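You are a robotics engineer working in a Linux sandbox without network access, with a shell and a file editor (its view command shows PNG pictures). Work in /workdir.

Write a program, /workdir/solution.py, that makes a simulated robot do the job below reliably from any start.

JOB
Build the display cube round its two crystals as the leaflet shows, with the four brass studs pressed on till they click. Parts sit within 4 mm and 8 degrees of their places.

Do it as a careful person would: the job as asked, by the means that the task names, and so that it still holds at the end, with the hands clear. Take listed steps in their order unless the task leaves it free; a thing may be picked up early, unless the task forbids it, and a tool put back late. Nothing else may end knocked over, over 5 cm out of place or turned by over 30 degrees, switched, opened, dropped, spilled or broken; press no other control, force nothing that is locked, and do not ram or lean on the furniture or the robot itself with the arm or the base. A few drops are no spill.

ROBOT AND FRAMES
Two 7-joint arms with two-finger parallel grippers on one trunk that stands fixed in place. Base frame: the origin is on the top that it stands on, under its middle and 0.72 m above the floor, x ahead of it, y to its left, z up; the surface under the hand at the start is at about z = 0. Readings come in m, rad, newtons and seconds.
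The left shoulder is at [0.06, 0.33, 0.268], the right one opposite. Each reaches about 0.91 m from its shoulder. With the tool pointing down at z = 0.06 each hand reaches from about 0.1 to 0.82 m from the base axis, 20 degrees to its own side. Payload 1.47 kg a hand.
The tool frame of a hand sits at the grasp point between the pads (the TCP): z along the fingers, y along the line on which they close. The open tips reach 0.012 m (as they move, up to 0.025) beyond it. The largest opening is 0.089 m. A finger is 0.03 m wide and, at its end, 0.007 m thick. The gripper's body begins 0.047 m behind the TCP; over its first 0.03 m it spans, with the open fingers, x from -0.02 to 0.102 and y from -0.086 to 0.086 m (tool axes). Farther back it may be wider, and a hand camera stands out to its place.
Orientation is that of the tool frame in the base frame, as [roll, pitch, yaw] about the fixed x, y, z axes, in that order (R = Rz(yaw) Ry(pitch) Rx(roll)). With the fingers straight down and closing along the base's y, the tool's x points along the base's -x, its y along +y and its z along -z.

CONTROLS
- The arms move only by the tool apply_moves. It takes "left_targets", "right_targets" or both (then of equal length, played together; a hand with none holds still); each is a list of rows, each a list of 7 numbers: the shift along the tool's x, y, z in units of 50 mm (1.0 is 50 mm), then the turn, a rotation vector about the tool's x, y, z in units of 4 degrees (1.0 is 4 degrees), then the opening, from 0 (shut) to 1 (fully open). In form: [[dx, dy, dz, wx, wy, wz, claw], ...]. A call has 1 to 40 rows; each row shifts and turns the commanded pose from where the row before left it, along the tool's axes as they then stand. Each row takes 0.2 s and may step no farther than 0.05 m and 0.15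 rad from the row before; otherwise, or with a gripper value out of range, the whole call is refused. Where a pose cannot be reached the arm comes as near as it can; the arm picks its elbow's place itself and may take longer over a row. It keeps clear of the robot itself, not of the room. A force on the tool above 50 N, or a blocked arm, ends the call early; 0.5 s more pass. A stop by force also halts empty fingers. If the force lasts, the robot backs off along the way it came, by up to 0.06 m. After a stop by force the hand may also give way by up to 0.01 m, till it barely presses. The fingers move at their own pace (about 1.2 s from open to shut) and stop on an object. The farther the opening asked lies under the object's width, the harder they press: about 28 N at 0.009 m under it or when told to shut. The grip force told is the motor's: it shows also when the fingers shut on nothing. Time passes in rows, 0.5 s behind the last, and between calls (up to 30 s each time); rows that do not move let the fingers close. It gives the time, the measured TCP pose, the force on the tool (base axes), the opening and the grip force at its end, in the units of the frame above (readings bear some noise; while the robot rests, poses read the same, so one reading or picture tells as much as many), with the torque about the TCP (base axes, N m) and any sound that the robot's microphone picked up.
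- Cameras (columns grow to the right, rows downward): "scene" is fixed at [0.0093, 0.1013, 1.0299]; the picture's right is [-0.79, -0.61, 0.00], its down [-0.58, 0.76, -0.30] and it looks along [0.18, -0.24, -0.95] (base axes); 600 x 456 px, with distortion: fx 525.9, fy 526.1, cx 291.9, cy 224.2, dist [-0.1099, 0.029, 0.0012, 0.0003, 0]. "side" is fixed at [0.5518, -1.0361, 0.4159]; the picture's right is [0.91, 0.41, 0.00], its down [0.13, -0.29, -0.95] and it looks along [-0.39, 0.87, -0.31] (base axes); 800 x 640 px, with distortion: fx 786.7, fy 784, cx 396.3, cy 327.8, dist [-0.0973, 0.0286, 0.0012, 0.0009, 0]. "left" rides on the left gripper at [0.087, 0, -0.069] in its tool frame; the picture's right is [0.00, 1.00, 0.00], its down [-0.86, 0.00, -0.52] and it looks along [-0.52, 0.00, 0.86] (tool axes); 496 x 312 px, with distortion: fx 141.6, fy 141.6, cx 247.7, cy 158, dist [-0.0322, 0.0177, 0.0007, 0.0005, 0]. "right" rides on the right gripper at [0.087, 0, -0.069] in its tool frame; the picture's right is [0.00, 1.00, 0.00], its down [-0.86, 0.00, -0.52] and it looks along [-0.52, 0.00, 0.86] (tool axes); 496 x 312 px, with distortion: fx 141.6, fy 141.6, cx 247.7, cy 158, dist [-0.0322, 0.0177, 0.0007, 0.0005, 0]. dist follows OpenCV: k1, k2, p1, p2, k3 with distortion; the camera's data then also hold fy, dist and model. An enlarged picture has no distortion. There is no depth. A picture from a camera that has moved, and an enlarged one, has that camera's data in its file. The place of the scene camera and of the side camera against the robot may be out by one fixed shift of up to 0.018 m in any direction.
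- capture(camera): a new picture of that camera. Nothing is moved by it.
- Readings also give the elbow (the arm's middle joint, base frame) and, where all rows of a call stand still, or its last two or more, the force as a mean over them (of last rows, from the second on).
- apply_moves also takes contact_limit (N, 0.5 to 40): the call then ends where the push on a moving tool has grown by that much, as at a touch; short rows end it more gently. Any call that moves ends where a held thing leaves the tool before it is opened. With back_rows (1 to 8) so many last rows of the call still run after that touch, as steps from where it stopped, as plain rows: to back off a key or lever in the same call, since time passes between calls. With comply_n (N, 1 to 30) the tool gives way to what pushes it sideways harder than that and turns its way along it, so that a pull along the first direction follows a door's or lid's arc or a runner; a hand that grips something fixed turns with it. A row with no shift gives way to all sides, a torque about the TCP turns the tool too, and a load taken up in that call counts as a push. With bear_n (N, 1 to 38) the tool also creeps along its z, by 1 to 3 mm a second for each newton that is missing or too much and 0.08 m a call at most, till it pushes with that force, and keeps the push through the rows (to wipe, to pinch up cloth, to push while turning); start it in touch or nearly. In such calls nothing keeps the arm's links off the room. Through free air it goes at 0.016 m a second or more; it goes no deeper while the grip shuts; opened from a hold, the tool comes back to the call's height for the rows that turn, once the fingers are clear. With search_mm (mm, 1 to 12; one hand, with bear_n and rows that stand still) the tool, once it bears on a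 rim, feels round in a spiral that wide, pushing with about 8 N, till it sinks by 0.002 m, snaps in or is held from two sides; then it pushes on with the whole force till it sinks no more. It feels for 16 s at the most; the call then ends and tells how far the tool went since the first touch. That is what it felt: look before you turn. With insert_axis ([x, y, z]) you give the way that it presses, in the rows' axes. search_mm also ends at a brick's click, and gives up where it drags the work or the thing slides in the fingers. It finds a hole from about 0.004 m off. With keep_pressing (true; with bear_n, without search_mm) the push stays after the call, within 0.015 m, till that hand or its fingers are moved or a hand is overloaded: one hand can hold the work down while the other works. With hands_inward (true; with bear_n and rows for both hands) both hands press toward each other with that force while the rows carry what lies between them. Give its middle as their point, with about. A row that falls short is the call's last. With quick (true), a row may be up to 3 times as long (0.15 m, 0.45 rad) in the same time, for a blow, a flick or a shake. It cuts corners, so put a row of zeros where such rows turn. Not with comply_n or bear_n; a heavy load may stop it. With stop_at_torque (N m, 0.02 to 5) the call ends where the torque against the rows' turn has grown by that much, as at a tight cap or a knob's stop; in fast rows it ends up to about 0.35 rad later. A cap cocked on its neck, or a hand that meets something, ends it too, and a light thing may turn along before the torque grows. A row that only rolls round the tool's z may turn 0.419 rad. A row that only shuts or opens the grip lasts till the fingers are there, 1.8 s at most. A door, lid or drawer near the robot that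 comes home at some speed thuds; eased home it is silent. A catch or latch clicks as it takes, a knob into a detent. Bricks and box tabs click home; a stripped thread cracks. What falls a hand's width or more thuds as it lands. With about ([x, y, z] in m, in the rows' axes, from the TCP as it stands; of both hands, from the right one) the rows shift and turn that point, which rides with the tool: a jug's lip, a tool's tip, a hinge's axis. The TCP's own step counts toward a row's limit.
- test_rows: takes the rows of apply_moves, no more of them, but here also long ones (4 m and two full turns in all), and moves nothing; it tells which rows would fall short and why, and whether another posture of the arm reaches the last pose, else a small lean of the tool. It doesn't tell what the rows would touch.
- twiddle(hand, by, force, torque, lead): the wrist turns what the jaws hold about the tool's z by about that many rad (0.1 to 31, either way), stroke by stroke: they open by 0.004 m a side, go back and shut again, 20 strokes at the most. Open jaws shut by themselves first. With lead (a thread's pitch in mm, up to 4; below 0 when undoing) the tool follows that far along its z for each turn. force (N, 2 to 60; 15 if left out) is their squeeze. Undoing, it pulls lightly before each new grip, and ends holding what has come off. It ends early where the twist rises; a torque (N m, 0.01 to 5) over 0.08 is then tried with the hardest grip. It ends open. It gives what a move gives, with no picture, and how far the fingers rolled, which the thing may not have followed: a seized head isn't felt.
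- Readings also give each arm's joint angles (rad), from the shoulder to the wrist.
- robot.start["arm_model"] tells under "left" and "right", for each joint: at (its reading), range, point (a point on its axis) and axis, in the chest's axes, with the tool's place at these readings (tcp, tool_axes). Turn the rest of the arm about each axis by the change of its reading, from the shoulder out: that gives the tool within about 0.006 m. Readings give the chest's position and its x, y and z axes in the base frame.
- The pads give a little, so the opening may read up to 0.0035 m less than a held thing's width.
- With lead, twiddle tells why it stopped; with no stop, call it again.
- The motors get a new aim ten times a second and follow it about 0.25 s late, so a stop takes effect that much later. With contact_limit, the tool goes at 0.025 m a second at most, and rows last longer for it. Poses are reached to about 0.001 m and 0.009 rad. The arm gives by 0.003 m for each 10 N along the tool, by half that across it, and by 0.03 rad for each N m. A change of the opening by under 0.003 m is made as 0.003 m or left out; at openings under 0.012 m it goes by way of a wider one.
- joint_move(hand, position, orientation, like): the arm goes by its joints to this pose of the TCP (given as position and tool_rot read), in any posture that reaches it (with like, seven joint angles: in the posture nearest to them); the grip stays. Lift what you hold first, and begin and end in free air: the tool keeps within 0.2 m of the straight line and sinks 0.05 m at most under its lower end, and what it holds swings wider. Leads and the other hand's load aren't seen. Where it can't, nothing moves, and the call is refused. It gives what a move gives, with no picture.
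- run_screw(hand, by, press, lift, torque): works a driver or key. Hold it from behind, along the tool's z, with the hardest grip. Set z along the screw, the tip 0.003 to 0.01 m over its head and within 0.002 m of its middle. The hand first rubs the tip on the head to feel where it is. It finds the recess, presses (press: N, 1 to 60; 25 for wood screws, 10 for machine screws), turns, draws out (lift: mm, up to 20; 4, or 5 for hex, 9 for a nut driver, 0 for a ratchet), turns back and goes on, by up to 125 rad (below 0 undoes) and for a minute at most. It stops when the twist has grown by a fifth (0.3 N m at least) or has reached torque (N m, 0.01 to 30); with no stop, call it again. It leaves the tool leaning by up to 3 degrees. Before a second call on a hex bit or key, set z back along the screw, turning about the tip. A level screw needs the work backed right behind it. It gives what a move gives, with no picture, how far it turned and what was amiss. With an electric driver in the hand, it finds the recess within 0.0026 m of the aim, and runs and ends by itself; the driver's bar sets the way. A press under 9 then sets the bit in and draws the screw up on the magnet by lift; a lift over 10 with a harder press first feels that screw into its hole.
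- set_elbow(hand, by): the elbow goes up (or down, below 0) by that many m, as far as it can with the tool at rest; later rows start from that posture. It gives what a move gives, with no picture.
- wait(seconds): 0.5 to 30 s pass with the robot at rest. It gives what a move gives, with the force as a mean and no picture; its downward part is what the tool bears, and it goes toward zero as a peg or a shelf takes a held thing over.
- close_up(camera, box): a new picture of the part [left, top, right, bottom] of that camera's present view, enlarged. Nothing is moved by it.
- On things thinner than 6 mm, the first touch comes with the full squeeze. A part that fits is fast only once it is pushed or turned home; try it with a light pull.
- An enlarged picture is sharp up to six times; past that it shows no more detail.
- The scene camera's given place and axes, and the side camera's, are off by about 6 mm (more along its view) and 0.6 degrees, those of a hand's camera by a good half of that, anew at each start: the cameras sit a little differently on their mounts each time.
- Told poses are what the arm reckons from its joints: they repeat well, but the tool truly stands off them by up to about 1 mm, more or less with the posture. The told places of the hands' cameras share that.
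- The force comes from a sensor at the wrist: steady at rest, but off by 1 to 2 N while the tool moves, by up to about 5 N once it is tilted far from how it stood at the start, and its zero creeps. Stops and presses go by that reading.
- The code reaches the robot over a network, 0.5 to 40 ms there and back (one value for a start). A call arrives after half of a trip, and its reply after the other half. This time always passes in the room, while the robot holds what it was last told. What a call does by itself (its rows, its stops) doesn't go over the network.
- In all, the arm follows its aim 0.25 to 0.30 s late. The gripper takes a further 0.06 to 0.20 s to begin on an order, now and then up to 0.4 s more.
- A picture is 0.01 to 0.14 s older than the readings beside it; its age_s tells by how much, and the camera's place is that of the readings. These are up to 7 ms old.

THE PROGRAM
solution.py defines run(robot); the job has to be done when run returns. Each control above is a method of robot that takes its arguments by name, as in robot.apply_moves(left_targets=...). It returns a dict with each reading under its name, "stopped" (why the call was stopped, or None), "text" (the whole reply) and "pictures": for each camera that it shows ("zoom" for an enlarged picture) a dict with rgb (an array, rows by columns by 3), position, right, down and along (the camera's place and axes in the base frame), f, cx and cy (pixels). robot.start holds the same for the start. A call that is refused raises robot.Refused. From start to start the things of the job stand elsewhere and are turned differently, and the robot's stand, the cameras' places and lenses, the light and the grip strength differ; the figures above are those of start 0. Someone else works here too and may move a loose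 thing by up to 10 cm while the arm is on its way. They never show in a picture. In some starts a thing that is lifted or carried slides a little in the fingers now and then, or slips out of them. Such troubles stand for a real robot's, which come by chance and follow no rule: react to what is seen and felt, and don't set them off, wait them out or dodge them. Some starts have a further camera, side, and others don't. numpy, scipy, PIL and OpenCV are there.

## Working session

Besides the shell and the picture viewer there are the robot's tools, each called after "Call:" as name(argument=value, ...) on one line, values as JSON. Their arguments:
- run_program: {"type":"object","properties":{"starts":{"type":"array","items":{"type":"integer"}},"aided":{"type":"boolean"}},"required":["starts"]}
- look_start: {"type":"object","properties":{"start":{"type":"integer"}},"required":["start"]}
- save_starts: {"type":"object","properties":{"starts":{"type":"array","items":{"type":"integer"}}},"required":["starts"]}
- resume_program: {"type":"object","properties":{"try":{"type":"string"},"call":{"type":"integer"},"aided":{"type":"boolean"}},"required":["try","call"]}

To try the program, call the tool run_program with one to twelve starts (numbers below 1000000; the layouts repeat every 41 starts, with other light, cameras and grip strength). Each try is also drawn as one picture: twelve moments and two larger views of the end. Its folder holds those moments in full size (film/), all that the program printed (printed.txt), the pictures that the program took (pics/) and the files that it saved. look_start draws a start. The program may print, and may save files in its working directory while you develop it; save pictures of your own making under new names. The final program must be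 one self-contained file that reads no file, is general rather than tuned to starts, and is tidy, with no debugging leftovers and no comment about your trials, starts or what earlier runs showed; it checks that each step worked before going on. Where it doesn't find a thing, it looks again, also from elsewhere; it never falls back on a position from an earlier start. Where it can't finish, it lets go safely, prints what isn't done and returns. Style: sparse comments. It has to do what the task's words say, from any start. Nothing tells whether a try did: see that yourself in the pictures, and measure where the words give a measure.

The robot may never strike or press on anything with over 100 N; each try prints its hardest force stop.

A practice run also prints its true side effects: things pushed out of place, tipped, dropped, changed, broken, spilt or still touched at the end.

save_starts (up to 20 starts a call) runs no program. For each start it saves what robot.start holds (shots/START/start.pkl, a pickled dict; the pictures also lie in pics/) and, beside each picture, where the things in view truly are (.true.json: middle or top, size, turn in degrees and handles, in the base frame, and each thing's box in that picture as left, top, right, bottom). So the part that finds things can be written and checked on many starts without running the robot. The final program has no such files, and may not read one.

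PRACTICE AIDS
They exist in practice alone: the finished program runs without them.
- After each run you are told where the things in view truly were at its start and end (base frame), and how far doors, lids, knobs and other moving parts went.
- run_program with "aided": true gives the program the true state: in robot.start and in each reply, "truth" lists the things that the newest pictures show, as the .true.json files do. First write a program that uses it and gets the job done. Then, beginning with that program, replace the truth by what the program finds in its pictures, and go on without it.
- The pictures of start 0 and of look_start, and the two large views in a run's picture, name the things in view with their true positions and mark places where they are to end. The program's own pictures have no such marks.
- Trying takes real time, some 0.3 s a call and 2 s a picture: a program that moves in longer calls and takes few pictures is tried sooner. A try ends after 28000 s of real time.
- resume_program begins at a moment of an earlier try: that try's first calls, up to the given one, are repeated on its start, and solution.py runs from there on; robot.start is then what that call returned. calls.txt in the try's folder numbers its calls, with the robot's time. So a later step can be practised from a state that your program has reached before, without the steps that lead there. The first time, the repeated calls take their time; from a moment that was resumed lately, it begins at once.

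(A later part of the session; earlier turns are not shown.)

View /tmp/m.png

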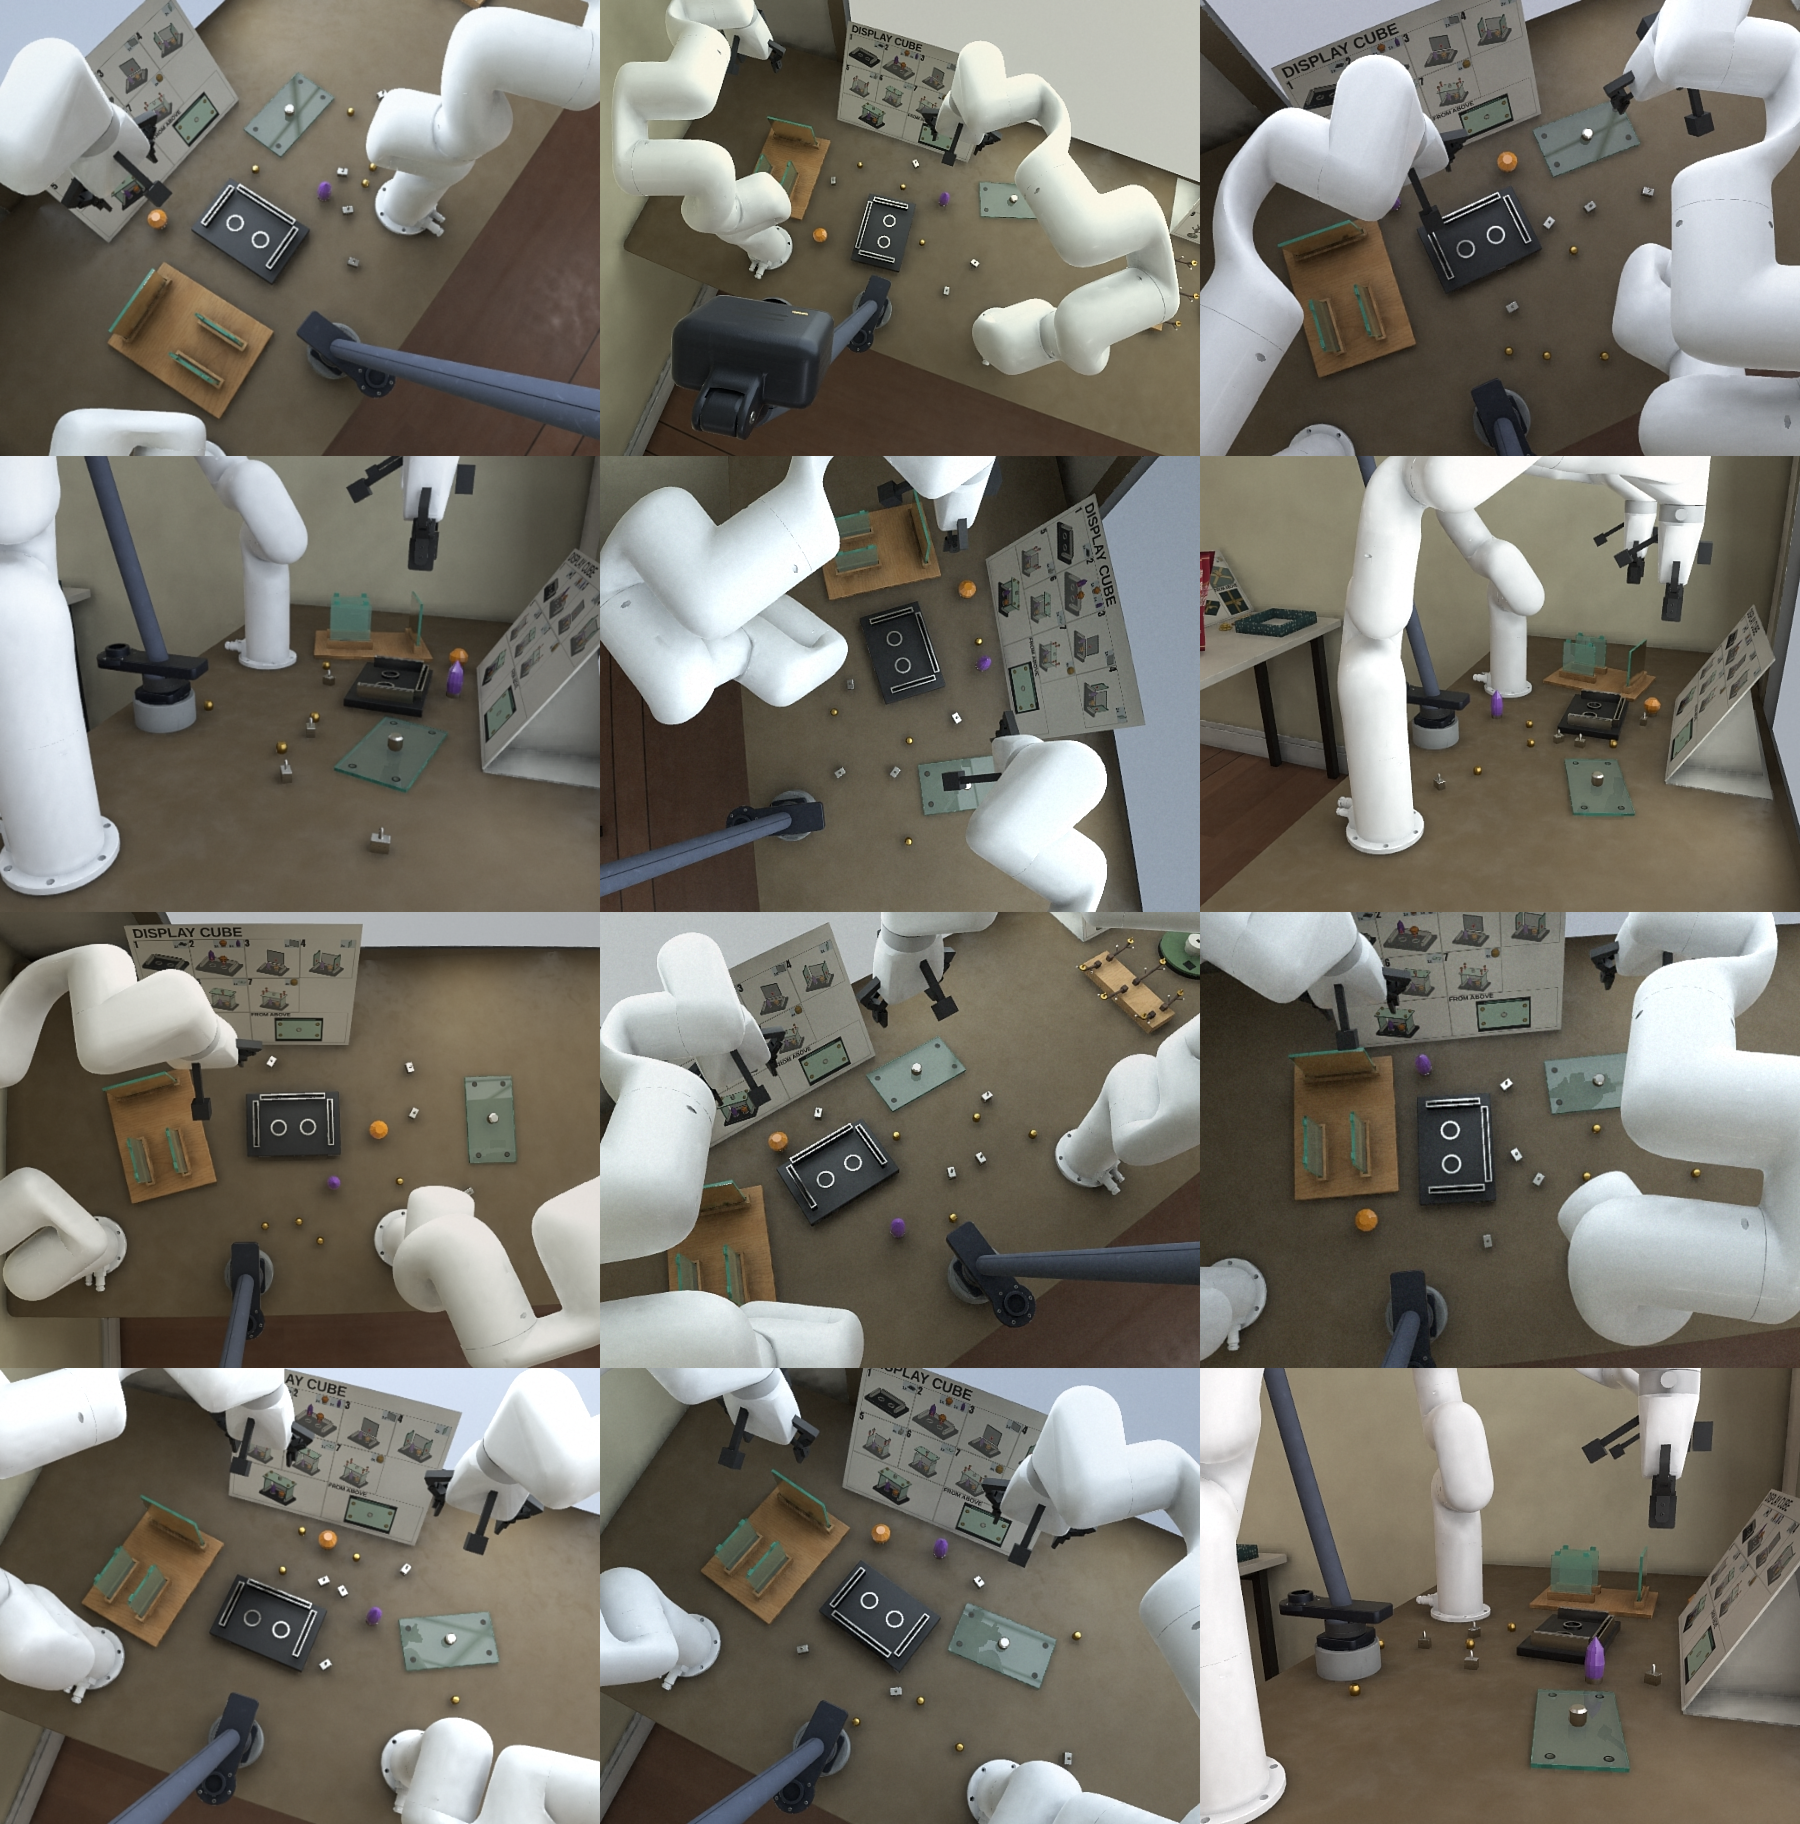

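```bash
cd /workdir; cat > /tmp/a.py <<'E'
import pickle, numpy as np, json, cv2, glob
for s in range(40):
    d=pickle.load(open(f'shots/{s}/start.pkl','rb'))
    th={}
    for f in glob.glob(f'shots/{s}/pics/*.true.json'):
        for t in json.load(open(f))['things']:
            th[(t['name'],tuple(t['centre']))]=t
    am=d['arm_model']
    print(s,'L',am['left']['point'][0][:2],'R',am['right']['point'][0][:2],d['chest position'],'cams',list(d['pictures']),np.round(d['pictures']['scene']['position'],2),d['pictures']['scene']['f'],d['pictures']['left']['f'],d['pictures']['left']['rgb'].shape)
    print('    ',' | '.join(f"{k[0].split()[0]} {k[1][0]:.2f},{k[1][1]:.2f},{t['yaw']:.0f}" for k,t in sorted(th.items()) if k[0] not in('brass stud','chrome clip')), len(th))
E
python3 /tmp/a.py
cat > solution.py <<'E'
import numpy as np, cv2
def run(robot):
    for i,b in enumerate([[240,15,400,165],[240,20,320,90],[290,30,370,100],[235,70,315,140],[280,90,360,160]]):
        r=robot.close_up(camera='scene',box=b)
        print(r['text']); print({k:(v if k!='rgb' else v.shape) for k,v in r['pictures']['zoom'].items()})
E
```

```text
0 L [0.06, 0.33] R [0.06, -0.33] [-0.0001, -0.0, 0.2681] cams ['scene', 'right', 'left', 'side'] [0.01 0.1  1.03] 525.9 141.6 (312, 496, 3)
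     cube 0.28,-0.09,-176 | display 0.59,-0.10,-89 | mirror 0.33,0.16,-83 | side 0.18,0.18,-83 | side 0.19,0.10,-83 | squat 0.43,0.01,76 | tall 0.21,-0.24,-75 | top 0.38,-0.35,89 16
1 L [0.06, 0.33] R [0.06, -0.33] [0.0, -0.0, 0.268] cams ['scene', 'right', 'left', 'side'] [-0.09 -0.07  1.12] 418.3 141.6 (312, 496, 3)
     cube 0.21,0.05,6 | mirror 0.39,0.39,-85 | pane 0.28,0.38,-85 | side 0.23,0.42,-85 | side 0.24,0.34,-85 | squat 0.14,0.21,0 | tall 0.35,-0.08,-35 | top 0.43,-0.27,108 16
2 L [0.06, 0.33] R [0.06, -0.33] [0.0001, -0.0001, 0.2679] cams ['scene', 'right', 'left', 'side'] [ 0.13 -0.04  1.04] 550.9 141.6 (312, 496, 3)
     cube 0.31,-0.09,-88 | display 0.60,-0.10,-90 | mirror 0.42,0.17,-94 | side 0.27,0.14,-94 | side 0.27,0.22,-94 | squat 0.43,-0.20,88 | tall 0.44,0.03,174 | top 0.42,-0.37,88 16
3 L [0.06, 0.33] R [0.06, -0.33] [0.0, -0.0, 0.2683] cams ['scene', 'right', 'left', 'side'] [ 0.43 -0.66  0.39] 517.8 141.6 (312, 496, 3)
     cube 0.34,0.24,-92 | mirror 0.35,0.51,-76 | pane 0.26,0.49,-76 | side 0.20,0.52,-76 | side 0.22,0.44,-76 | squat 0.46,0.40,-169 | tall 0.45,0.25,-127 | top 0.38,0.01,76 16
4 L [0.06, 0.33] R [0.06, -0.33] [0.0, -0.0001, 0.268] cams ['scene', 'right', 'left', 'side'] [0.21 0.09 1.03] 474.7 141.6 (312, 496, 3)
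     cube 0.27,0.32,-80 | display 0.58,0.30,-90 | mirror 0.34,0.57,-84 | side 0.18,0.60,-84 | side 0.19,0.52,-84 | squat 0.43,0.44,134 | tall 0.44,0.27,-169 | top 0.36,0.02,0 16
5 L [0.06, 0.33] R [0.06, -0.33] [0.0001, -0.0, 0.268] cams ['scene', 'right', 'left', 'side'] [ 0.49 -0.99  0.55] 553.5 141.6 (312, 496, 3)
     cube 0.31,0.21,-90 | display 0.58,0.18,-91 | mirror 0.38,0.44,-103 | side 0.23,0.44,-103 | side 0.24,0.52,-103 | squat 0.44,0.28,-115 | tall 0.09,0.15,-127 | top 0.36,-0.08,107 16
6 L [0.06, 0.33] R [0.06, -0.33] [0.0001, 0.0001, 0.2679] cams ['scene', 'right', 'left', 'side'] [ 0.2  -0.11  1.13] 523.4 141.6 (312, 496, 3)
     cube 0.31,-0.10,-90 | mirror 0.40,0.21,-77 | short 0.23,-0.87,90 | side 0.24,0.22,-77 | side 0.26,0.14,-77 | squat 0.29,-0.28,-89 | tall 0.18,-0.18,78 | top 0.31,-0.53,0 16
7 L [0.06, 0.33] R [0.06, -0.33] [0.0, 0.0, 0.2682] cams ['scene', 'right', 'left', 'side'] [-0.08  0.23  1.  ] 539.8 141.6 (312, 496, 3)
     cube 0.31,0.10,-90 | display 0.60,0.10,-90 | mirror 0.38,0.34,-112 | side 0.22,0.36,-112 | side 0.25,0.43,-112 | squat 0.42,0.17,66 | tall 0.15,0.07,-155 | top 0.41,-0.16,-91 16
8 L [0.06, 0.33] R [0.06, -0.33] [-0.0, 0.0, 0.2679] cams ['scene', 'right', 'left', 'side'] [ 0.05 -0.13  0.99] 551.6 141.6 (312, 496, 3)
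     cube 0.28,-0.09,178 | display 0.60,-0.10,-90 | mirror 0.45,0.11,-90 | side 0.30,0.07,-90 | side 0.30,0.15,-90 | squat 0.17,0.08,-18 | tall 0.44,-0.04,-73 | top 0.39,-0.36,-89 16
9 L [0.06, 0.33] R [0.06, -0.33] [-0.0001, 0.0002, 0.268] cams ['scene', 'right', 'left', 'side'] [-0.02 -0.12  1.02] 526.7 141.6 (312, 496, 3)
     cube 0.24,0.02,-95 | display 0.59,-0.01,-89 | mirror 0.36,0.26,-102 | side 0.21,0.25,-102 | side 0.23,0.33,-102 | squat 0.44,-0.04,-58 | tall 0.31,-0.18,-137 | top 0.31,-0.34,-68 16
10 L [0.06, 0.33] R [0.06, -0.33] [-0.0001, 0.0001, 0.268] cams ['scene', 'right', 'left', 'side'] [ 0.01 -0.13  1.01] 526.6 141.6 (312, 496, 3)
     cube 0.27,0.01,77 | mirror 0.41,0.25,-102 | pane 0.31,0.27,-102 | side 0.25,0.24,-102 | side 0.27,0.32,-102 | squat 0.43,0.08,-151 | tall 0.45,-0.04,29 | top 0.32,-0.23,-89 16
11 L [0.06, 0.33] R [0.06, -0.33] [-0.0, -0.0, 0.2679] cams ['scene', 'right', 'left', 'side'] [ 0.46 -0.66  0.32] 533.6 141.6 (312, 496, 3)
     cube 0.32,0.22,-95 | display 0.60,0.20,-90 | mirror 0.42,0.50,-92 | side 0.27,0.46,-92 | side 0.27,0.54,-92 | squat 0.54,0.45,-94 | tall 0.38,0.06,-18 | top 0.38,-0.08,-79 16
12 L [0.06, 0.33] R [0.06, -0.33] [-0.0001, -0.0001, 0.2681] cams ['scene', 'right', 'left', 'side'] [-0.09  0.01  0.76] 270.1 141.6 (312, 496, 3)
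     cube 0.28,0.01,91 | display 0.53,-0.01,-88 | mirror 0.35,0.33,-90 | side 0.20,0.37,-90 | side 0.21,0.29,-90 | squat 0.16,-0.05,53 | tall 0.21,-0.36,63 | top 0.29,-0.21,-169 16
13 L [0.06, 0.33] R [0.06, -0.33] [0.0001, 0.0001, 0.2679] cams ['scene', 'right', 'left', 'side'] [0.11 0.21 1.05] 553.5 141.6 (312, 496, 3)
     cube 0.35,0.11,-138 | display 0.56,-0.07,-135 | mirror 0.55,0.31,-133 | side 0.41,0.38,-133 | side 0.46,0.44,-133 | squat 0.43,0.03,-172 | tall 0.53,0.18,-49 | top 0.25,-0.13,-136 16
14 L [0.06, 0.33] R [0.06, -0.33] [-0.0001, -0.0001, 0.268] cams ['scene', 'right', 'left', 'side'] [-0.09  0.01  0.76] 315.3 141.6 (312, 496, 3)
     cube 0.29,0.08,-89 | display 0.59,0.01,-90 | mirror 0.39,0.33,-100 | side 0.24,0.32,-100 | side 0.25,0.40,-100 | squat 0.42,0.15,124 | tall 0.37,-0.19,77 | top 0.42,-0.35,-176 16
15 L [0.06, 0.33] R [0.06, -0.33] [0.0002, 0.0, 0.268] cams ['scene', 'right', 'left', 'side'] [0.56 0.43 0.98] 496.8 141.6 (312, 496, 3)
     cube 0.31,0.39,-99 | mirror 0.30,0.63,-95 | pane 0.20,0.64,-95 | side 0.15,0.60,-95 | side 0.16,0.68,-95 | squat 0.44,0.51,-89 | tall 0.43,0.31,86 | top 0.40,0.16,-92 16
16 L [0.06, 0.33] R [0.06, -0.33] [0.0, -0.0, 0.2679] cams ['scene', 'right', 'left', 'side'] [0.   0.36 1.03] 518.0 141.6 (312, 496, 3)
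     cube 0.30,0.05,-89 | mirror 0.41,0.41,-79 | pane 0.31,0.39,-79 | side 0.26,0.42,-79 | side 0.27,0.34,-79 | squat 0.12,0.12,-157 | tall 0.31,0.23,-99 | top 0.49,-0.20,-6 16
17 L [0.06, 0.33] R [0.06, -0.33] [-0.0001, -0.0001, 0.268] cams ['scene', 'right', 'left', 'side'] [-0.05  0.02  1.05] 553.5 141.6 (312, 496, 3)
     cube 0.31,0.00,-90 | display 0.59,0.04,-91 | mirror 0.38,0.24,-87 | side 0.23,0.27,-87 | side 0.24,0.19,-87 | squat 0.43,-0.01,-116 | tall 0.18,-0.02,166 | top 0.49,-0.29,75 16
18 L [0.06, 0.33] R [0.06, -0.33] [0.0002, -0.0, 0.268] cams ['scene', 'right', 'left', 'side'] [0.58 0.37 1.03] 497.5 141.6 (312, 496, 3)
     cube 0.34,0.41,-91 | mirror 0.31,0.65,-104 | pane 0.22,0.67,-104 | side 0.16,0.65,-104 | side 0.18,0.73,-104 | squat 0.45,0.42,101 | tall 0.21,0.44,-106 | top 0.39,0.04,-78 16
19 L [0.06, 0.33] R [0.06, -0.33] [-0.0, 0.0002, 0.268] cams ['scene', 'right', 'left', 'side'] [ 0.47 -0.88  0.38] 491.1 141.6 (312, 496, 3)
     cube 0.19,-0.04,116 | display 0.60,0.00,-90 | mirror 0.36,0.26,-95 | side 0.20,0.23,-95 | side 0.21,0.31,-95 | squat 0.39,-0.10,-110 | tall 0.38,-0.01,139 | top 0.38,-0.25,-85 16
20 L [0.06, 0.33] R [0.06, -0.33] [-0.0001, -0.0001, 0.2679] cams ['scene', 'right', 'left', 'side'] [-0.16  0.22  0.87] 436.6 141.6 (312, 496, 3)
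     cube 0.33,-0.09,-93 | mirror 0.32,0.16,-90 | short 0.23,-0.87,90 | side 0.17,0.20,-90 | side 0.17,0.12,-90 | squat 0.45,-0.16,-132 | tall 0.22,-0.12,14 | top 0.35,-0.32,17 16
21 L [0.06, 0.33] R [0.06, -0.33] [0.0003, 0.0001, 0.2679] cams ['scene', 'right', 'left', 'side'] [0.1  0.04 1.  ] 528.8 141.6 (312, 496, 3)
     cube 0.22,-0.13,-19 | display 0.60,-0.10,-90 | mirror 0.40,0.16,-80 | side 0.25,0.17,-80 | side 0.26,0.10,-80 | squat 0.39,-0.10,22 | tall 0.45,-0.20,57 | top 0.38,-0.34,-90 16
22 L [0.06, 0.33] R [0.06, -0.33] [-0.0001, -0.0001, 0.2679] cams ['scene', 'right', 'left', 'side'] [-0.05 -0.03  1.08] 553.5 141.6 (312, 496, 3)
     cube 0.24,0.02,35 | display 0.60,0.00,-90 | mirror 0.43,0.29,-85 | side 0.28,0.32,-85 | side 0.29,0.24,-85 | squat 0.44,0.12,-178 | tall 0.41,-0.05,-99 | top 0.45,-0.33,168 16
23 L [0.06, 0.33] R [0.06, -0.33] [0.0001, 0.0001, 0.2679] cams ['scene', 'right', 'left', 'side'] [-0.09  0.01  0.76] 273.1 141.6 (312, 496, 3)
     cube 0.29,0.13,-93 | display 0.59,0.12,-91 | mirror 0.41,0.36,-106 | side 0.25,0.37,-106 | side 0.28,0.45,-106 | squat 0.41,0.16,20 | tall 0.13,0.19,31 | top 0.38,-0.15,95 16
24 L [0.06, 0.33] R [0.06, -0.33] [0.0001, 0.0001, 0.268] cams ['scene', 'right', 'left', 'side'] [ 0.27 -0.7   0.35] 529.7 141.6 (312, 496, 3)
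     cube 0.22,0.20,87 | mirror 0.35,0.49,-87 | pane 0.25,0.49,-87 | side 0.20,0.53,-87 | side 0.20,0.45,-87 | squat 0.38,0.32,-59 | tall 0.35,0.24,-25 | top 0.38,0.00,-88 16
25 L [0.06, 0.33] R [0.06, -0.33] [-0.0001, 0.0001, 0.268] cams ['scene', 'right', 'left', 'side'] [ 0.28 -0.89  0.42] 524.6 141.6 (312, 496, 3)
     cube 0.23,0.07,-176 | display 0.54,0.03,-90 | mirror 0.40,0.29,-89 | side 0.25,0.33,-89 | side 0.25,0.25,-89 | squat 0.03,0.21,-15 | tall 0.35,-0.09,-25 | top 0.35,-0.27,-104 16
26 L [0.06, 0.33] R [0.06, -0.33] [0.0002, -0.0002, 0.2679] cams ['scene', 'right', 'left', 'side'] [ 0.31 -0.6   0.67] 518.7 141.6 (312, 496, 3)
     cube 0.29,0.30,-111 | display 0.60,0.30,-90 | mirror 0.32,0.62,-64 | side 0.17,0.59,-64 | side 0.20,0.52,-64 | squat 0.43,0.24,67 | tall 0.46,0.10,94 | top 0.46,-0.06,-44 16
27 L [0.06, 0.33] R [0.06, -0.33] [0.0, 0.0, 0.268] cams ['scene', 'right', 'left', 'side'] [ 0.55 -0.88  0.5 ] 476.6 141.6 (312, 496, 3)
     cube 0.27,-0.17,-87 | display 0.54,-0.15,-90 | mirror 0.31,0.15,-73 | side 0.15,0.15,-73 | side 0.18,0.07,-73 | squat 0.39,-0.08,95 | tall 0.40,-0.25,-32 | top 0.36,-0.39,-91 16
28 L [0.06, 0.33] R [0.06, -0.33] [-0.0001, 0.0, 0.2682] cams ['scene', 'right', 'left', 'side'] [-0.06  0.11  1.07] 547.8 141.6 (312, 496, 3)
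     cube 0.18,0.06,-67 | display 0.60,0.10,-90 | mirror 0.41,0.35,-110 | side 0.26,0.36,-110 | side 0.29,0.44,-110 | squat 0.33,0.14,63 | tall 0.45,0.15,146 | top 0.39,-0.23,-78 16
29 L [0.06, 0.33] R [0.06, -0.33] [-0.0, -0.0001, 0.2679] cams ['scene', 'right', 'left', 'side'] [-0.07  0.01  1.04] 550.9 141.6 (312, 496, 3)
     cube 0.33,-0.03,-90 | display 0.60,0.00,-90 | mirror 0.37,0.25,-114 | side 0.21,0.28,-114 | side 0.25,0.35,-114 | squat 0.44,0.06,-8 | tall 0.17,0.00,102 | top 0.42,-0.28,88 16
30 L [0.06, 0.33] R [0.06, -0.33] [0.0001, -0.0001, 0.268] cams ['scene', 'right', 'left', 'side'] [-0.12 -0.06  1.06] 489.3 141.6 (312, 496, 3)
     cube 0.25,0.04,87 | mirror 0.44,0.38,-86 | pane 0.34,0.37,-86 | side 0.29,0.41,-86 | side 0.30,0.33,-86 | squat 0.42,0.14,-168 | tall 0.17,0.22,-134 | top 0.48,-0.23,11 16
31 L [0.06, 0.33] R [0.06, -0.33] [-0.0001, -0.0, 0.2679] cams ['scene', 'right', 'left', 'side'] [-0.02  0.05  1.04] 451.2 141.6 (312, 496, 3)
     cube 0.21,0.12,-117 | display 0.56,0.08,-91 | mirror 0.40,0.39,-87 | side 0.25,0.43,-87 | side 0.25,0.35,-87 | squat 0.48,0.33,119 | tall 0.41,-0.09,81 | top 0.38,-0.21,-180 16
32 L [0.06, 0.33] R [0.06, -0.33] [0.0, -0.0, 0.2681] cams ['scene', 'right', 'left', 'side'] [-0.14 -0.33  0.79] 475.6 141.6 (312, 496, 3)
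     cube 0.32,0.32,-87 | display 0.60,0.30,-90 | mirror 0.32,0.57,-84 | side 0.17,0.60,-84 | side 0.17,0.52,-84 | squat 0.44,0.30,173 | tall 0.14,0.21,-39 | top 0.35,-0.04,174 16
33 L [0.06, 0.33] R [0.06, -0.33] [-0.0001, 0.0002, 0.268] cams ['scene', 'right', 'left', 'side'] [ 0.04 -0.21  1.02] 502.6 141.6 (312, 496, 3)
     cube 0.23,0.09,167 | display 0.60,0.10,-90 | mirror 0.39,0.34,-94 | side 0.24,0.31,-94 | side 0.25,0.39,-94 | squat 0.41,0.20,-174 | tall 0.21,-0.23,-90 | top 0.38,-0.12,179 16
34 L [0.06, 0.33] R [0.06, -0.33] [0.0, 0.0001, 0.2682] cams ['scene', 'right', 'left', 'side'] [-0.02  0.18  1.01] 445.6 141.6 (312, 496, 3)
     cube 0.31,0.00,-90 | mirror 0.43,0.28,-79 | pane 0.33,0.27,-79 | side 0.27,0.30,-79 | side 0.29,0.22,-79 | squat 0.45,-0.00,-163 | tall 0.46,-0.12,-153 | top 0.30,-0.22,-82 16
35 L [0.06, 0.33] R [0.06, -0.33] [-0.0002, 0.0, 0.2679] cams ['scene', 'right', 'left', 'side'] [-0.01  0.1   1.01] 553.5 141.6 (312, 496, 3)
     cube 0.26,-0.05,-90 | display 0.55,-0.05,-90 | mirror 0.40,0.21,-88 | side 0.25,0.25,-88 | side 0.25,0.17,-88 | squat 0.13,-0.07,-166 | tall 0.41,0.02,20 | top 0.34,-0.33,74 16
36 L [0.06, 0.33] R [0.06, -0.33] [0.0, 0.0, 0.2679] cams ['scene', 'right', 'left', 'side'] [ 0.49 -0.5   0.68] 473.6 141.6 (312, 496, 3)
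     cube 0.29,0.23,-96 | display 0.60,0.20,-90 | mirror 0.35,0.48,-93 | side 0.19,0.45,-93 | side 0.20,0.53,-93 | squat 0.42,0.10,178 | tall 0.43,0.23,-10 | top 0.40,-0.05,-108 16
37 L [0.06, 0.33] R [0.06, -0.33] [0.0003, 0.0, 0.2681] cams ['scene', 'right', 'left', 'side'] [ 0.4  -0.72  0.77] 424.1 141.6 (312, 496, 3)
     cube 0.35,-0.08,69 | display 0.59,-0.02,-92 | mirror 0.36,0.28,-93 | side 0.21,0.24,-93 | side 0.21,0.33,-93 | squat 0.20,-0.13,-57 | tall 0.34,0.09,123 | top 0.39,-0.32,-91 16
38 L [0.06, 0.33] R [0.06, -0.33] [0.0, -0.0001, 0.2679] cams ['scene', 'right', 'left', 'side'] [0.02 0.09 0.98] 535.5 141.6 (312, 496, 3)
     cube 0.32,0.11,-82 | display 0.60,0.10,-90 | mirror 0.43,0.39,-86 | side 0.28,0.42,-86 | side 0.28,0.34,-86 | squat 0.45,0.15,62 | tall 0.42,-0.29,-25 | top 0.39,-0.13,-93 16
39 L [0.06, 0.33] R [0.06, -0.33] [0.0001, -0.0001, 0.268] cams ['scene', 'right', 'left', 'side'] [0.06 0.04 1.09] 553.5 141.6 (312, 496, 3)
     cube 0.23,0.12,11 | display 0.60,0.10,-90 | mirror 0.42,0.36,-96 | side 0.27,0.34,-96 | side 0.28,0.42,-96 | squat 0.41,0.15,-74 | tall 0.47,0.00,-99 | top 0.46,-0.23,136 16
```

Call:
look_start(start=10)

```text
time: 0.0
left_position: [0.3922, 0.2456, 0.2959]
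left_tool_rot: [3.142, 0.0, -3.14]
left_force: [0.0, 0.0, 0.0]
left_ft_torque: [0.0, 0.0, 0.0]
left_finger_gap: 0.0888
left_gripper_force: 0.1
left_joint angles: [0.623, -0.489, -0.302, 2.285, -0.145, 1.33, -2.752]
left_elbow: [-0.007, 0.3969, 0.5501]
right_position: [0.4297, -0.1718, 0.2795]
right_tool_rot: [-3.14, 0.0, -3.14]
right_force: [0.0, 0.0, 0.0]
right_ft_torque: [0.0, 0.0, 0.0]
right_finger_gap: 0.0888
right_gripper_force: 0.2
right_joint angles: [1.438, -0.431, -0.88, 2.145, -0.34, 1.299, -2.442]
right_elbow: [0.0881, -0.4259, 0.5479]
chest position: [-0.0001, 0.0001, 0.268]
chest axes: [[1.0, 0.0004, 0.0], [-0.0004, 1.0, 0.0], [0.0, 0.0, 1.0]]
pictures: runs/003_start10/pics/000_scene.png, runs/003_start10/pics/000_right.png, runs/003_start10/pics/000_left.png, runs/003_start10/pics/000_side.png
```

Call:
run_program(starts=[10])

```text
start 10: the program ran to its end; ended at 0 s after 5 calls; force stops 0; side effects: none; picture: runs/004_start10/film.png
truly, at the start (base frame, m): cube plinth middle [0.273, 0.014, 0.02], turned 77.0 degrees; tall crystal middle [0.446, -0.041, 0.035], turned 29.0 degrees; squat crystal middle [0.426, 0.083, 0.022], turned -151.0 degrees; mirror pane middle [0.409, 0.249, 0.066], turned -102.0 degrees; side pane middle [0.27, 0.319, 0.065], turned -102.0 degrees; side pane middle [0.254, 0.241, 0.065], turned -102.0 degrees; chrome clip middle [0.148, 0.119, 0.015], turned 37.0 degrees; chrome clip middle [0.15, -0.078, 0.015], turned 29.0 degrees; chrome clip middle [0.169, -0.416, 0.015], turned 108.0 degrees; chrome clip middle [0.418, -0.138, 0.015], turned -31.0 degrees; top pane middle [0.32, -0.229, 0.014], turned -89.0 degrees; brass stud middle [0.068, -0.035, 0.008], turned -122.0 degrees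; brass stud middle [0.154, -0.127, 0.008], turned -126.0 degrees; brass stud middle [0.106, -0.227, 0.008], turned -112.0 degrees; brass stud middle [0.397, -0.356, 0.008], turned -64.0 degrees; pane holder middle [0.311, 0.27, 0.014], turned -102.0 degrees
truly, at the end (base frame, m): cube plinth middle [0.273, 0.014, 0.02], turned 77.0 degrees; tall crystal middle [0.446, -0.041, 0.035], turned 29.0 degrees; squat crystal middle [0.426, 0.083, 0.022], turned -151.0 degrees; mirror pane middle [0.409, 0.249, 0.066], turned -102.0 degrees; side pane middle [0.27, 0.319, 0.065], turned -102.0 degrees; side pane middle [0.254, 0.241, 0.065], turned -102.0 degrees; chrome clip middle [0.148, 0.119, 0.015], turned 37.0 degrees; chrome clip middle [0.15, -0.078, 0.015], turned 29.0 degrees; chrome clip middle [0.169, -0.416, 0.015], turned 108.0 degrees; chrome clip middle [0.418, -0.138, 0.015], turned -31.0 degrees; top pane middle [0.32, -0.229, 0.014], turned -89.0 degrees; brass stud middle [0.068, -0.035, 0.008], turned -122.0 degrees; brass stud middle [0.154, -0.127, 0.008], turned -126.0 degrees; brass stud middle [0.106, -0.227, 0.008], turned -112.0 degrees; brass stud middle [0.397, -0.356, 0.008], turned -64.0 degrees; pane holder middle [0.311, 0.27, 0.014], turned -102.0 degrees
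2.93 times; it has an f, cx and cy of its own
{'position': array([ 0.0083, -0.1261,  1.0053]), 'right': array([ 0.4262, -0.9046,  0.    ]), 'down': array([-0.8606, -0.4055, -0.3081]), 'along': array([ 0.2787,  0.1313, -0.9514]), 'f': 1541.7, 'cx': 215.6, 'cy': 626.6, 'age_s': 0.043, 'rgb': (453, 600, 3)}
6.22 times; it has an f, cx and cy of its own
{'position': array([ 0.0083, -0.1261,  1.0053]), 'right': array([ 0.4262, -0.9046,  0.    ]), 'down': array([-0.8606, -0.4055, -0.3081]), 'along': array([ 0.2787,  0.1313, -0.9514]), 'f': 3273.9, 'cx': 375.5, 'cy': 1293.7, 'age_s': 0.026, 'rgb': (453, 600, 3)}
6.22 times; it has an f, cx and cy of its own
{'position': array([ 0.0083, -0.1261,  1.0053]), 'right': array([ 0.4262, -0.9046,  0.    ]), 'down': array([-0.8606, -0.4055, -0.3081]), 'along': array([ 0.2787,  0.1313, -0.9514]), 'f': 3277.9, 'cx': 58.3, 'cy': 1231.1, 'age_s': 0.043, 'rgb': (453, 600, 3)}
6.33 times; it has an f, cx and cy of its own
{'position': array([ 0.0083, -0.1261,  1.0053]), 'right': array([ 0.4262, -0.9046,  0.    ]), 'down': array([-0.8606, -0.4055, -0.3081]), 'along': array([ 0.2787,  0.1313, -0.9514]), 'f': 3333.9, 'cx': 408.3, 'cy': 987.6, 'age_s': 0.026, 'rgb': (453, 600, 3)}
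6.37 times; it has an f, cx and cy of its own
{'position': array([ 0.0083, -0.1261,  1.0053]), 'right': array([ 0.4262, -0.9046,  0.    ]), 'down': array([-0.8606, -0.4055, -0.3081]), 'along': array([ 0.2787,  0.1313, -0.9514]), 'f': 3354.4, 'cx': 119.3, 'cy': 862.9, 'age_s': 0.043, 'rgb': (453, 600, 3)}
```

View /workdir/runs/003_start10/pics/000_scene.png

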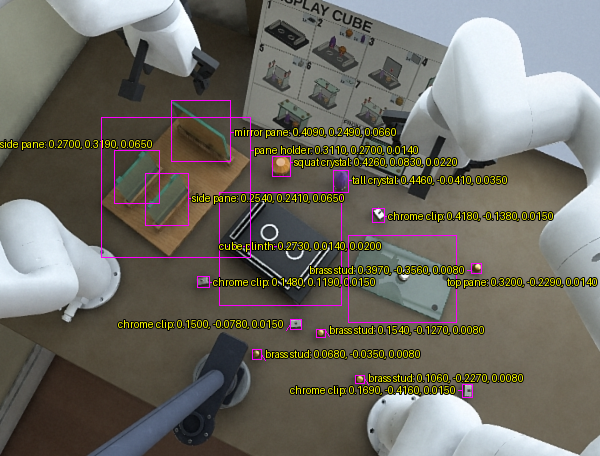

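```bash
cd /workdir; ls runs/004_start10 runs/004_start10/*; python3 -c "
import cv2,glob,numpy as np
f=sorted(glob.glob('runs/004_start10/pics/*zoom*.png'));print(f)
im=[cv2.imread(x) for x in f]
cv2.imwrite('/tmp/m.png',np.vstack([np.hstack(im[1:3]),np.hstack(im[3:5])]))
"
```

```text
runs/004_start10/calls.txt
runs/004_start10/film.png
runs/004_start10/printed.txt
runs/004_start10/solution.py

runs/004_start10:
calls.txt
film
film.png
pics
printed.txt
solution.py

runs/004_start10/film:
00_0s.png
01_0s.png
02_0s.png
03_0s.png
04_0s.png
05_0s.png
06_0s.png
07_0s.png
08_0s.png
09_0s.png
10_0s.png
11_0s.png

runs/004_start10/pics:
000_left.json
000_left.png
000_right.json
000_right.png
000_scene.json
000_scene.png
000_side.json
000_side.png
001_zoom.json
001_zoom.png
002_zoom.json
002_zoom.png
003_zoom.json
003_zoom.png
004_zoom.json
004_zoom.png
005_zoom.json
005_zoom.png
['runs/004_start10/pics/001_zoom.png', 'runs/004_start10/pics/002_zoom.png', 'runs/004_start10/pics/003_zoom.png', 'runs/004_start10/pics/004_zoom.png', 'runs/004_start10/pics/005_zoom.png']
```

View /tmp/m.png

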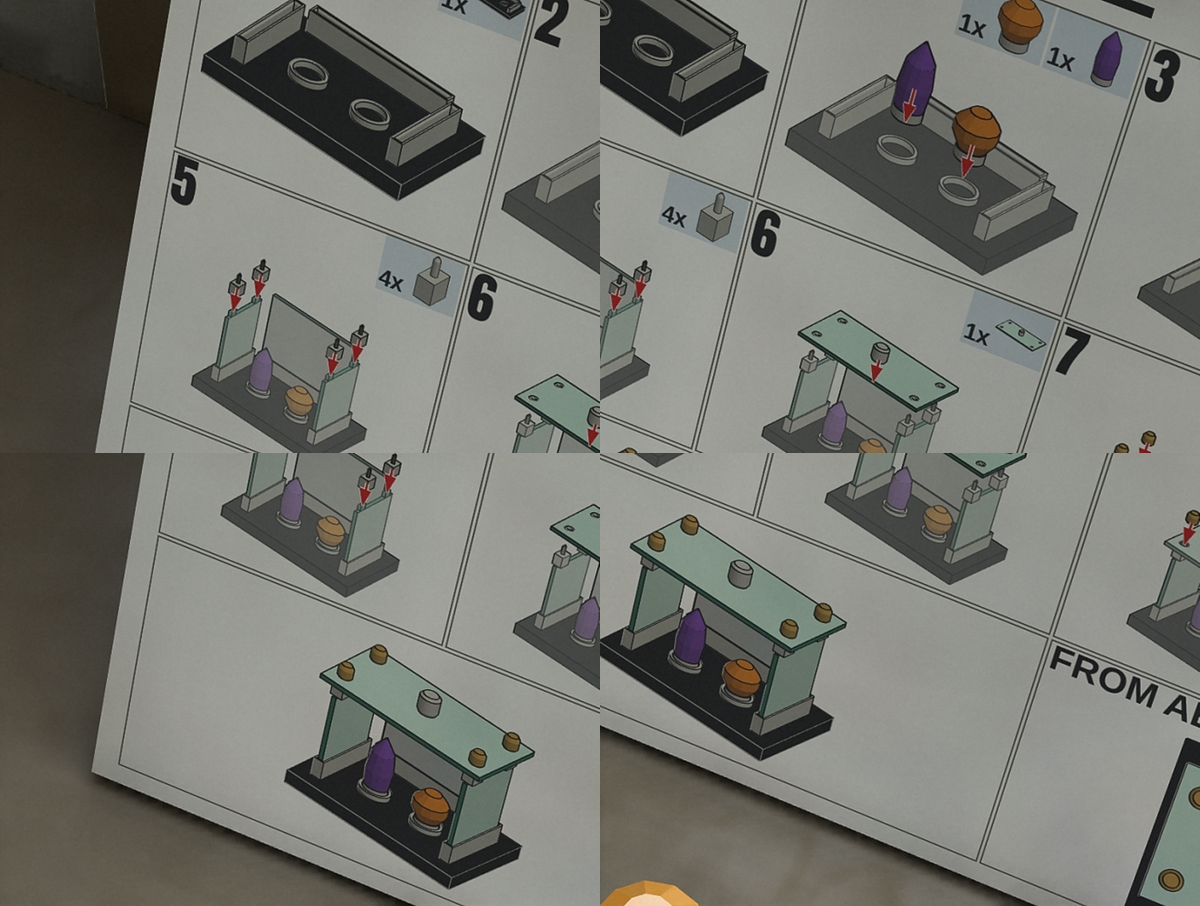

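```bash
cd /workdir; cat > solution.py <<'E'
import numpy as np, cv2
from scipy.spatial.transform import Rotation as Rot
def pose(r,h): return np.array(r[h+'_position']), Rot.from_euler('xyz',r[h+'_tool_rot']).as_matrix()
def down(yaw,tilt=0): return Rot.from_euler('z',yaw).as_matrix()@np.diag([-1.,1,-1])@Rot.from_euler('y',tilt).as_matrix()
class B:
    def __init__(s,robot): s.r=robot; s.last=robot.start
    def go(s,h,p,R,claw=1):
        p0,R0=pose(s.last,h); p=np.array(p,float)
        w=Rot.from_matrix(R0.T@R).as_rotvec()
        n=int(max(np.linalg.norm(p-p0)/.04,np.linalg.norm(w)/.13))+1
        rows=[];Rc=R0
        for i in range(n):
            rows.append([*(Rc.T@(p-p0)/n/.05),*(w/n/np.radians(4)),claw]); Rc=Rc@Rot.from_rotvec(w/n).as_matrix()
        s.last=s.r.apply_moves(**{h+'_targets':rows})
        print(h,p,s.last['text'],list(s.last['pictures']))
    def zoom(s,cam,P,half,pic=None):
        c=pic or s.r.capture(camera=cam)['pictures'][cam]
        d=np.array(P)-c['position']; z=d@c['along']; x=d@c['right']/z; y=d@c['down']/z
        k=c['dist']; r2=x*x+y*y; g=1+k[0]*r2+k[1]*r2*r2
        u=c['f']*x*g+c['cx']; v=c['fy']*y*g+c['cy']; w=half*c['f']/z; H,W=c['rgb'].shape[:2]
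        r=s.r.close_up(camera=cam,box=[u-w,v-w*H/W,u+w,v+w*H/W]); print(r['text'],r['pictures']['zoom']['f'])
def run(robot):
    b=B(robot)
    sp=robot.start['pictures']['side']
    for P,h in [([.249,-.514,.015],.04),([.279,-.436,.008],.04),([.384,-.351,.01],.09),([.277,-.088,.02],.1),([.18,.14,.07],.09),([.33,.16,.07],.09),([.207,-.242,.035],.06),([.434,.014,.02],.06)]:
        b.zoom('side',P,h,sp)
    b.go('left',[.36,-.1,.30],down(0,-0.5))
    pic=robot.capture(camera='left')['pictures']['left']
    b.go('left',[.30,-.09,.20],down(0,0.45))
    pic=robot.capture(camera='left')['pictures']['left']
    b.zoom('left',[.277,-.088,.02],.16,pic)
    b.go('left',[.2,.33,.35],down(0))
    sc=robot.start['pictures']['scene']
    for P in [[.6,0.0,.19],[.6,-.2,.19],[.54,-.2,.08]]: b.zoom('scene',P,.11,sc)
    print(robot.test_rows(left_targets=[[0,0,1,0,0,0,1],[-20,0,1,0,0,0,1]]))
E
```

```text
(no output)
```

Call:
run_program(starts=[0])

```text
start 0: the program ran to its end; ended at 7 s after 18 calls; force stops 0; side effects: none; picture: runs/005_start0/film.png
truly, at the start (base frame, m): cube plinth middle [0.277, -0.088, 0.02], turned -176.0 degrees; tall crystal middle [0.207, -0.242, 0.035], turned -75.0 degrees; squat crystal middle [0.434, 0.014, 0.022], turned 76.0 degrees; mirror pane middle [0.33, 0.161, 0.066], turned -83.0 degrees; side pane middle [0.176, 0.183, 0.065], turned -83.0 degrees; side pane middle [0.186, 0.104, 0.065], turned -83.0 degrees; chrome clip middle [0.073, -0.163, 0.015], turned 109.0 degrees; chrome clip middle [0.148, -0.245, 0.015], turned -45.0 degrees; chrome clip middle [0.249, -0.514, 0.015], turned 155.0 degrees; chrome clip middle [0.207, -0.306, 0.015], turned -58.0 degrees; top pane middle [0.384, -0.351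, 0.014], turned 89.0 degrees; brass stud middle [0.279, -0.436, 0.008], turned 59.0 degrees; brass stud middle [0.355, -0.199, 0.008], turned -135.0 degrees; brass stud middle [0.155, -0.317, 0.008], turned -16.0 degrees; brass stud middle [0.164, -0.358, 0.008], turned -150.0 degrees; display cube leaflet middle [0.587, -0.097, 0.133], turned -89.0 degrees
truly, at the end (base frame, m): cube plinth middle [0.277, -0.088, 0.02], turned -176.0 degrees; tall crystal middle [0.207, -0.242, 0.035], turned -75.0 degrees; squat crystal middle [0.434, 0.014, 0.022], turned 76.0 degrees; mirror pane middle [0.33, 0.161, 0.066], turned -83.0 degrees; side pane middle [0.176, 0.183, 0.065], turned -83.0 degrees; side pane middle [0.186, 0.104, 0.065], turned -83.0 degrees; chrome clip middle [0.073, -0.163, 0.015], turned 109.0 degrees; chrome clip middle [0.148, -0.245, 0.015], turned -45.0 degrees; chrome clip middle [0.249, -0.514, 0.015], turned 155.0 degrees; chrome clip middle [0.207, -0.306, 0.015], turned -58.0 degrees; top pane middle [0.384, -0.351, 0.014], turned 89.0 degrees; brass stud middle [0.279, -0.436, 0.008], turned 59.0 degrees; brass stud middle [0.355, -0.199, 0.008], turned -135.0 degrees; brass stud middle [0.155, -0.317, 0.008], turned -16.0 degrees; brass stud middle [0.164, -0.358, 0.008], turned -150.0 degrees; pane holder middle [0.231, 0.149, 0.014], turned -83.0 degrees
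on: [-0.0001, -0.0, 0.2681]
chest axes: [[1.0, 0.0, 0.0], [0.0, 1.0, 0.0], [0.0, 0.0, 1.0]] []
left [ 0.3  -0.09  0.2 ] time: 4.0
left_position: [0.2997, -0.0894, 0.2013]
left_tool_rot: [-3.14, -0.456, 3.139]
left_force: [0.4, -0.7, 0.7]
left_ft_torque: [0.1, 0.0, -0.05]
left_finger_gap: 0.0888
left_gripper_force: 0.1
left_joint angles: [-0.19, 1.129, 1.628, 1.73, -0.672, 1.564, -1.599]
left_elbow: [0.3291, 0.328, 0.396]
right_position: [0.2144, -0.6996, 0.3219]
right_tool_rot: [3.141, 0.0, -3.142]
right_force: [-0.1, -0.1, -0.2]
right_ft_torque: [0.01, -0.02, 0.0]
right_finger_gap: 0.0888
right_gripper_force: 0.1
right_joint angles: [-1.136, -0.267, -0.033, 2.047, -0.009, 1.361, 1.974]
right_elbow: [0.0471, -0.307, 0.5639]
left joints allow a turn about the tool's z of: [1.745, -5.236]
chest position: [-0.0001, -0.0, 0.2681]
chest axes: [[1.0, 0.0, 0.0], [0.0, 1.0, 0.0], [0.0, 0.0, 1.0]] []
3.06 times; it has an f, cx and cy of its own 432.6
left [0.2  0.33 0.35] time: 6.7
left_position: [0.2578, 0.0633, 0.2593]
left_tool_rot: [3.14, -0.27, 3.14]
left_force: [0.2, -0.4, 0.4]
left_ft_torque: [0.05, 0.01, -0.01]
left_finger_gap: 0.0888
left_gripper_force: 0.1
left_joint angles: [-0.775, 1.138, 2.086, 2.22, -0.646, 1.667, -1.522]
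left_elbow: [0.2739, 0.476, 0.4139]
right_position: [0.2144, -0.6996, 0.3219]
right_tool_rot: [3.141, 0.0, -3.142]
right_force: [0.0, 0.1, -0.1]
right_ft_torque: [-0.02, 0.0, 0.0]
right_finger_gap: 0.0888
right_gripper_force: 0.1
right_joint angles: [-1.136, -0.267, -0.033, 2.047, -0.009, 1.36, 1.974]
right_elbow: [0.0471, -0.307, 0.5639]
left joints allow a turn about the tool's z of: [2.094, -5.411]
the left upper arm leant on something, up to 106 N
chest position: [-0.0001, -0.0, 0.2681]
chest axes: [[1.0, 0.0, 0.0], [0.0, 1.0, 0.0], [0.0, 0.0, 1.0]]
hardest press of base, trunk or arm so far: 74 N
stops so far: 1
stopped in row 7 (left hand): the arm was blocked (upper arm on something outside); the commanded pose is now the measured one []
4.48 times; it has an f, cx and cy of its own 2354.9
4.71 times; it has an f, cx and cy of its own 2474.4
5.32 times; it has an f, cx and cy of its own 2796.7
{'stopped': None, 'text': 'left hand would fall short: row 2 (row 2: the arm is stretched; short by 0.563 m and 0.0 rad; no clear posture reaches the last pose from here)', 'left hand would fall short': 'row 2 (row 2: the arm is stretched; short by 0.563 m and 0.0 rad; no clear posture reaches the last pose from here)', 'pictures': {}}
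```

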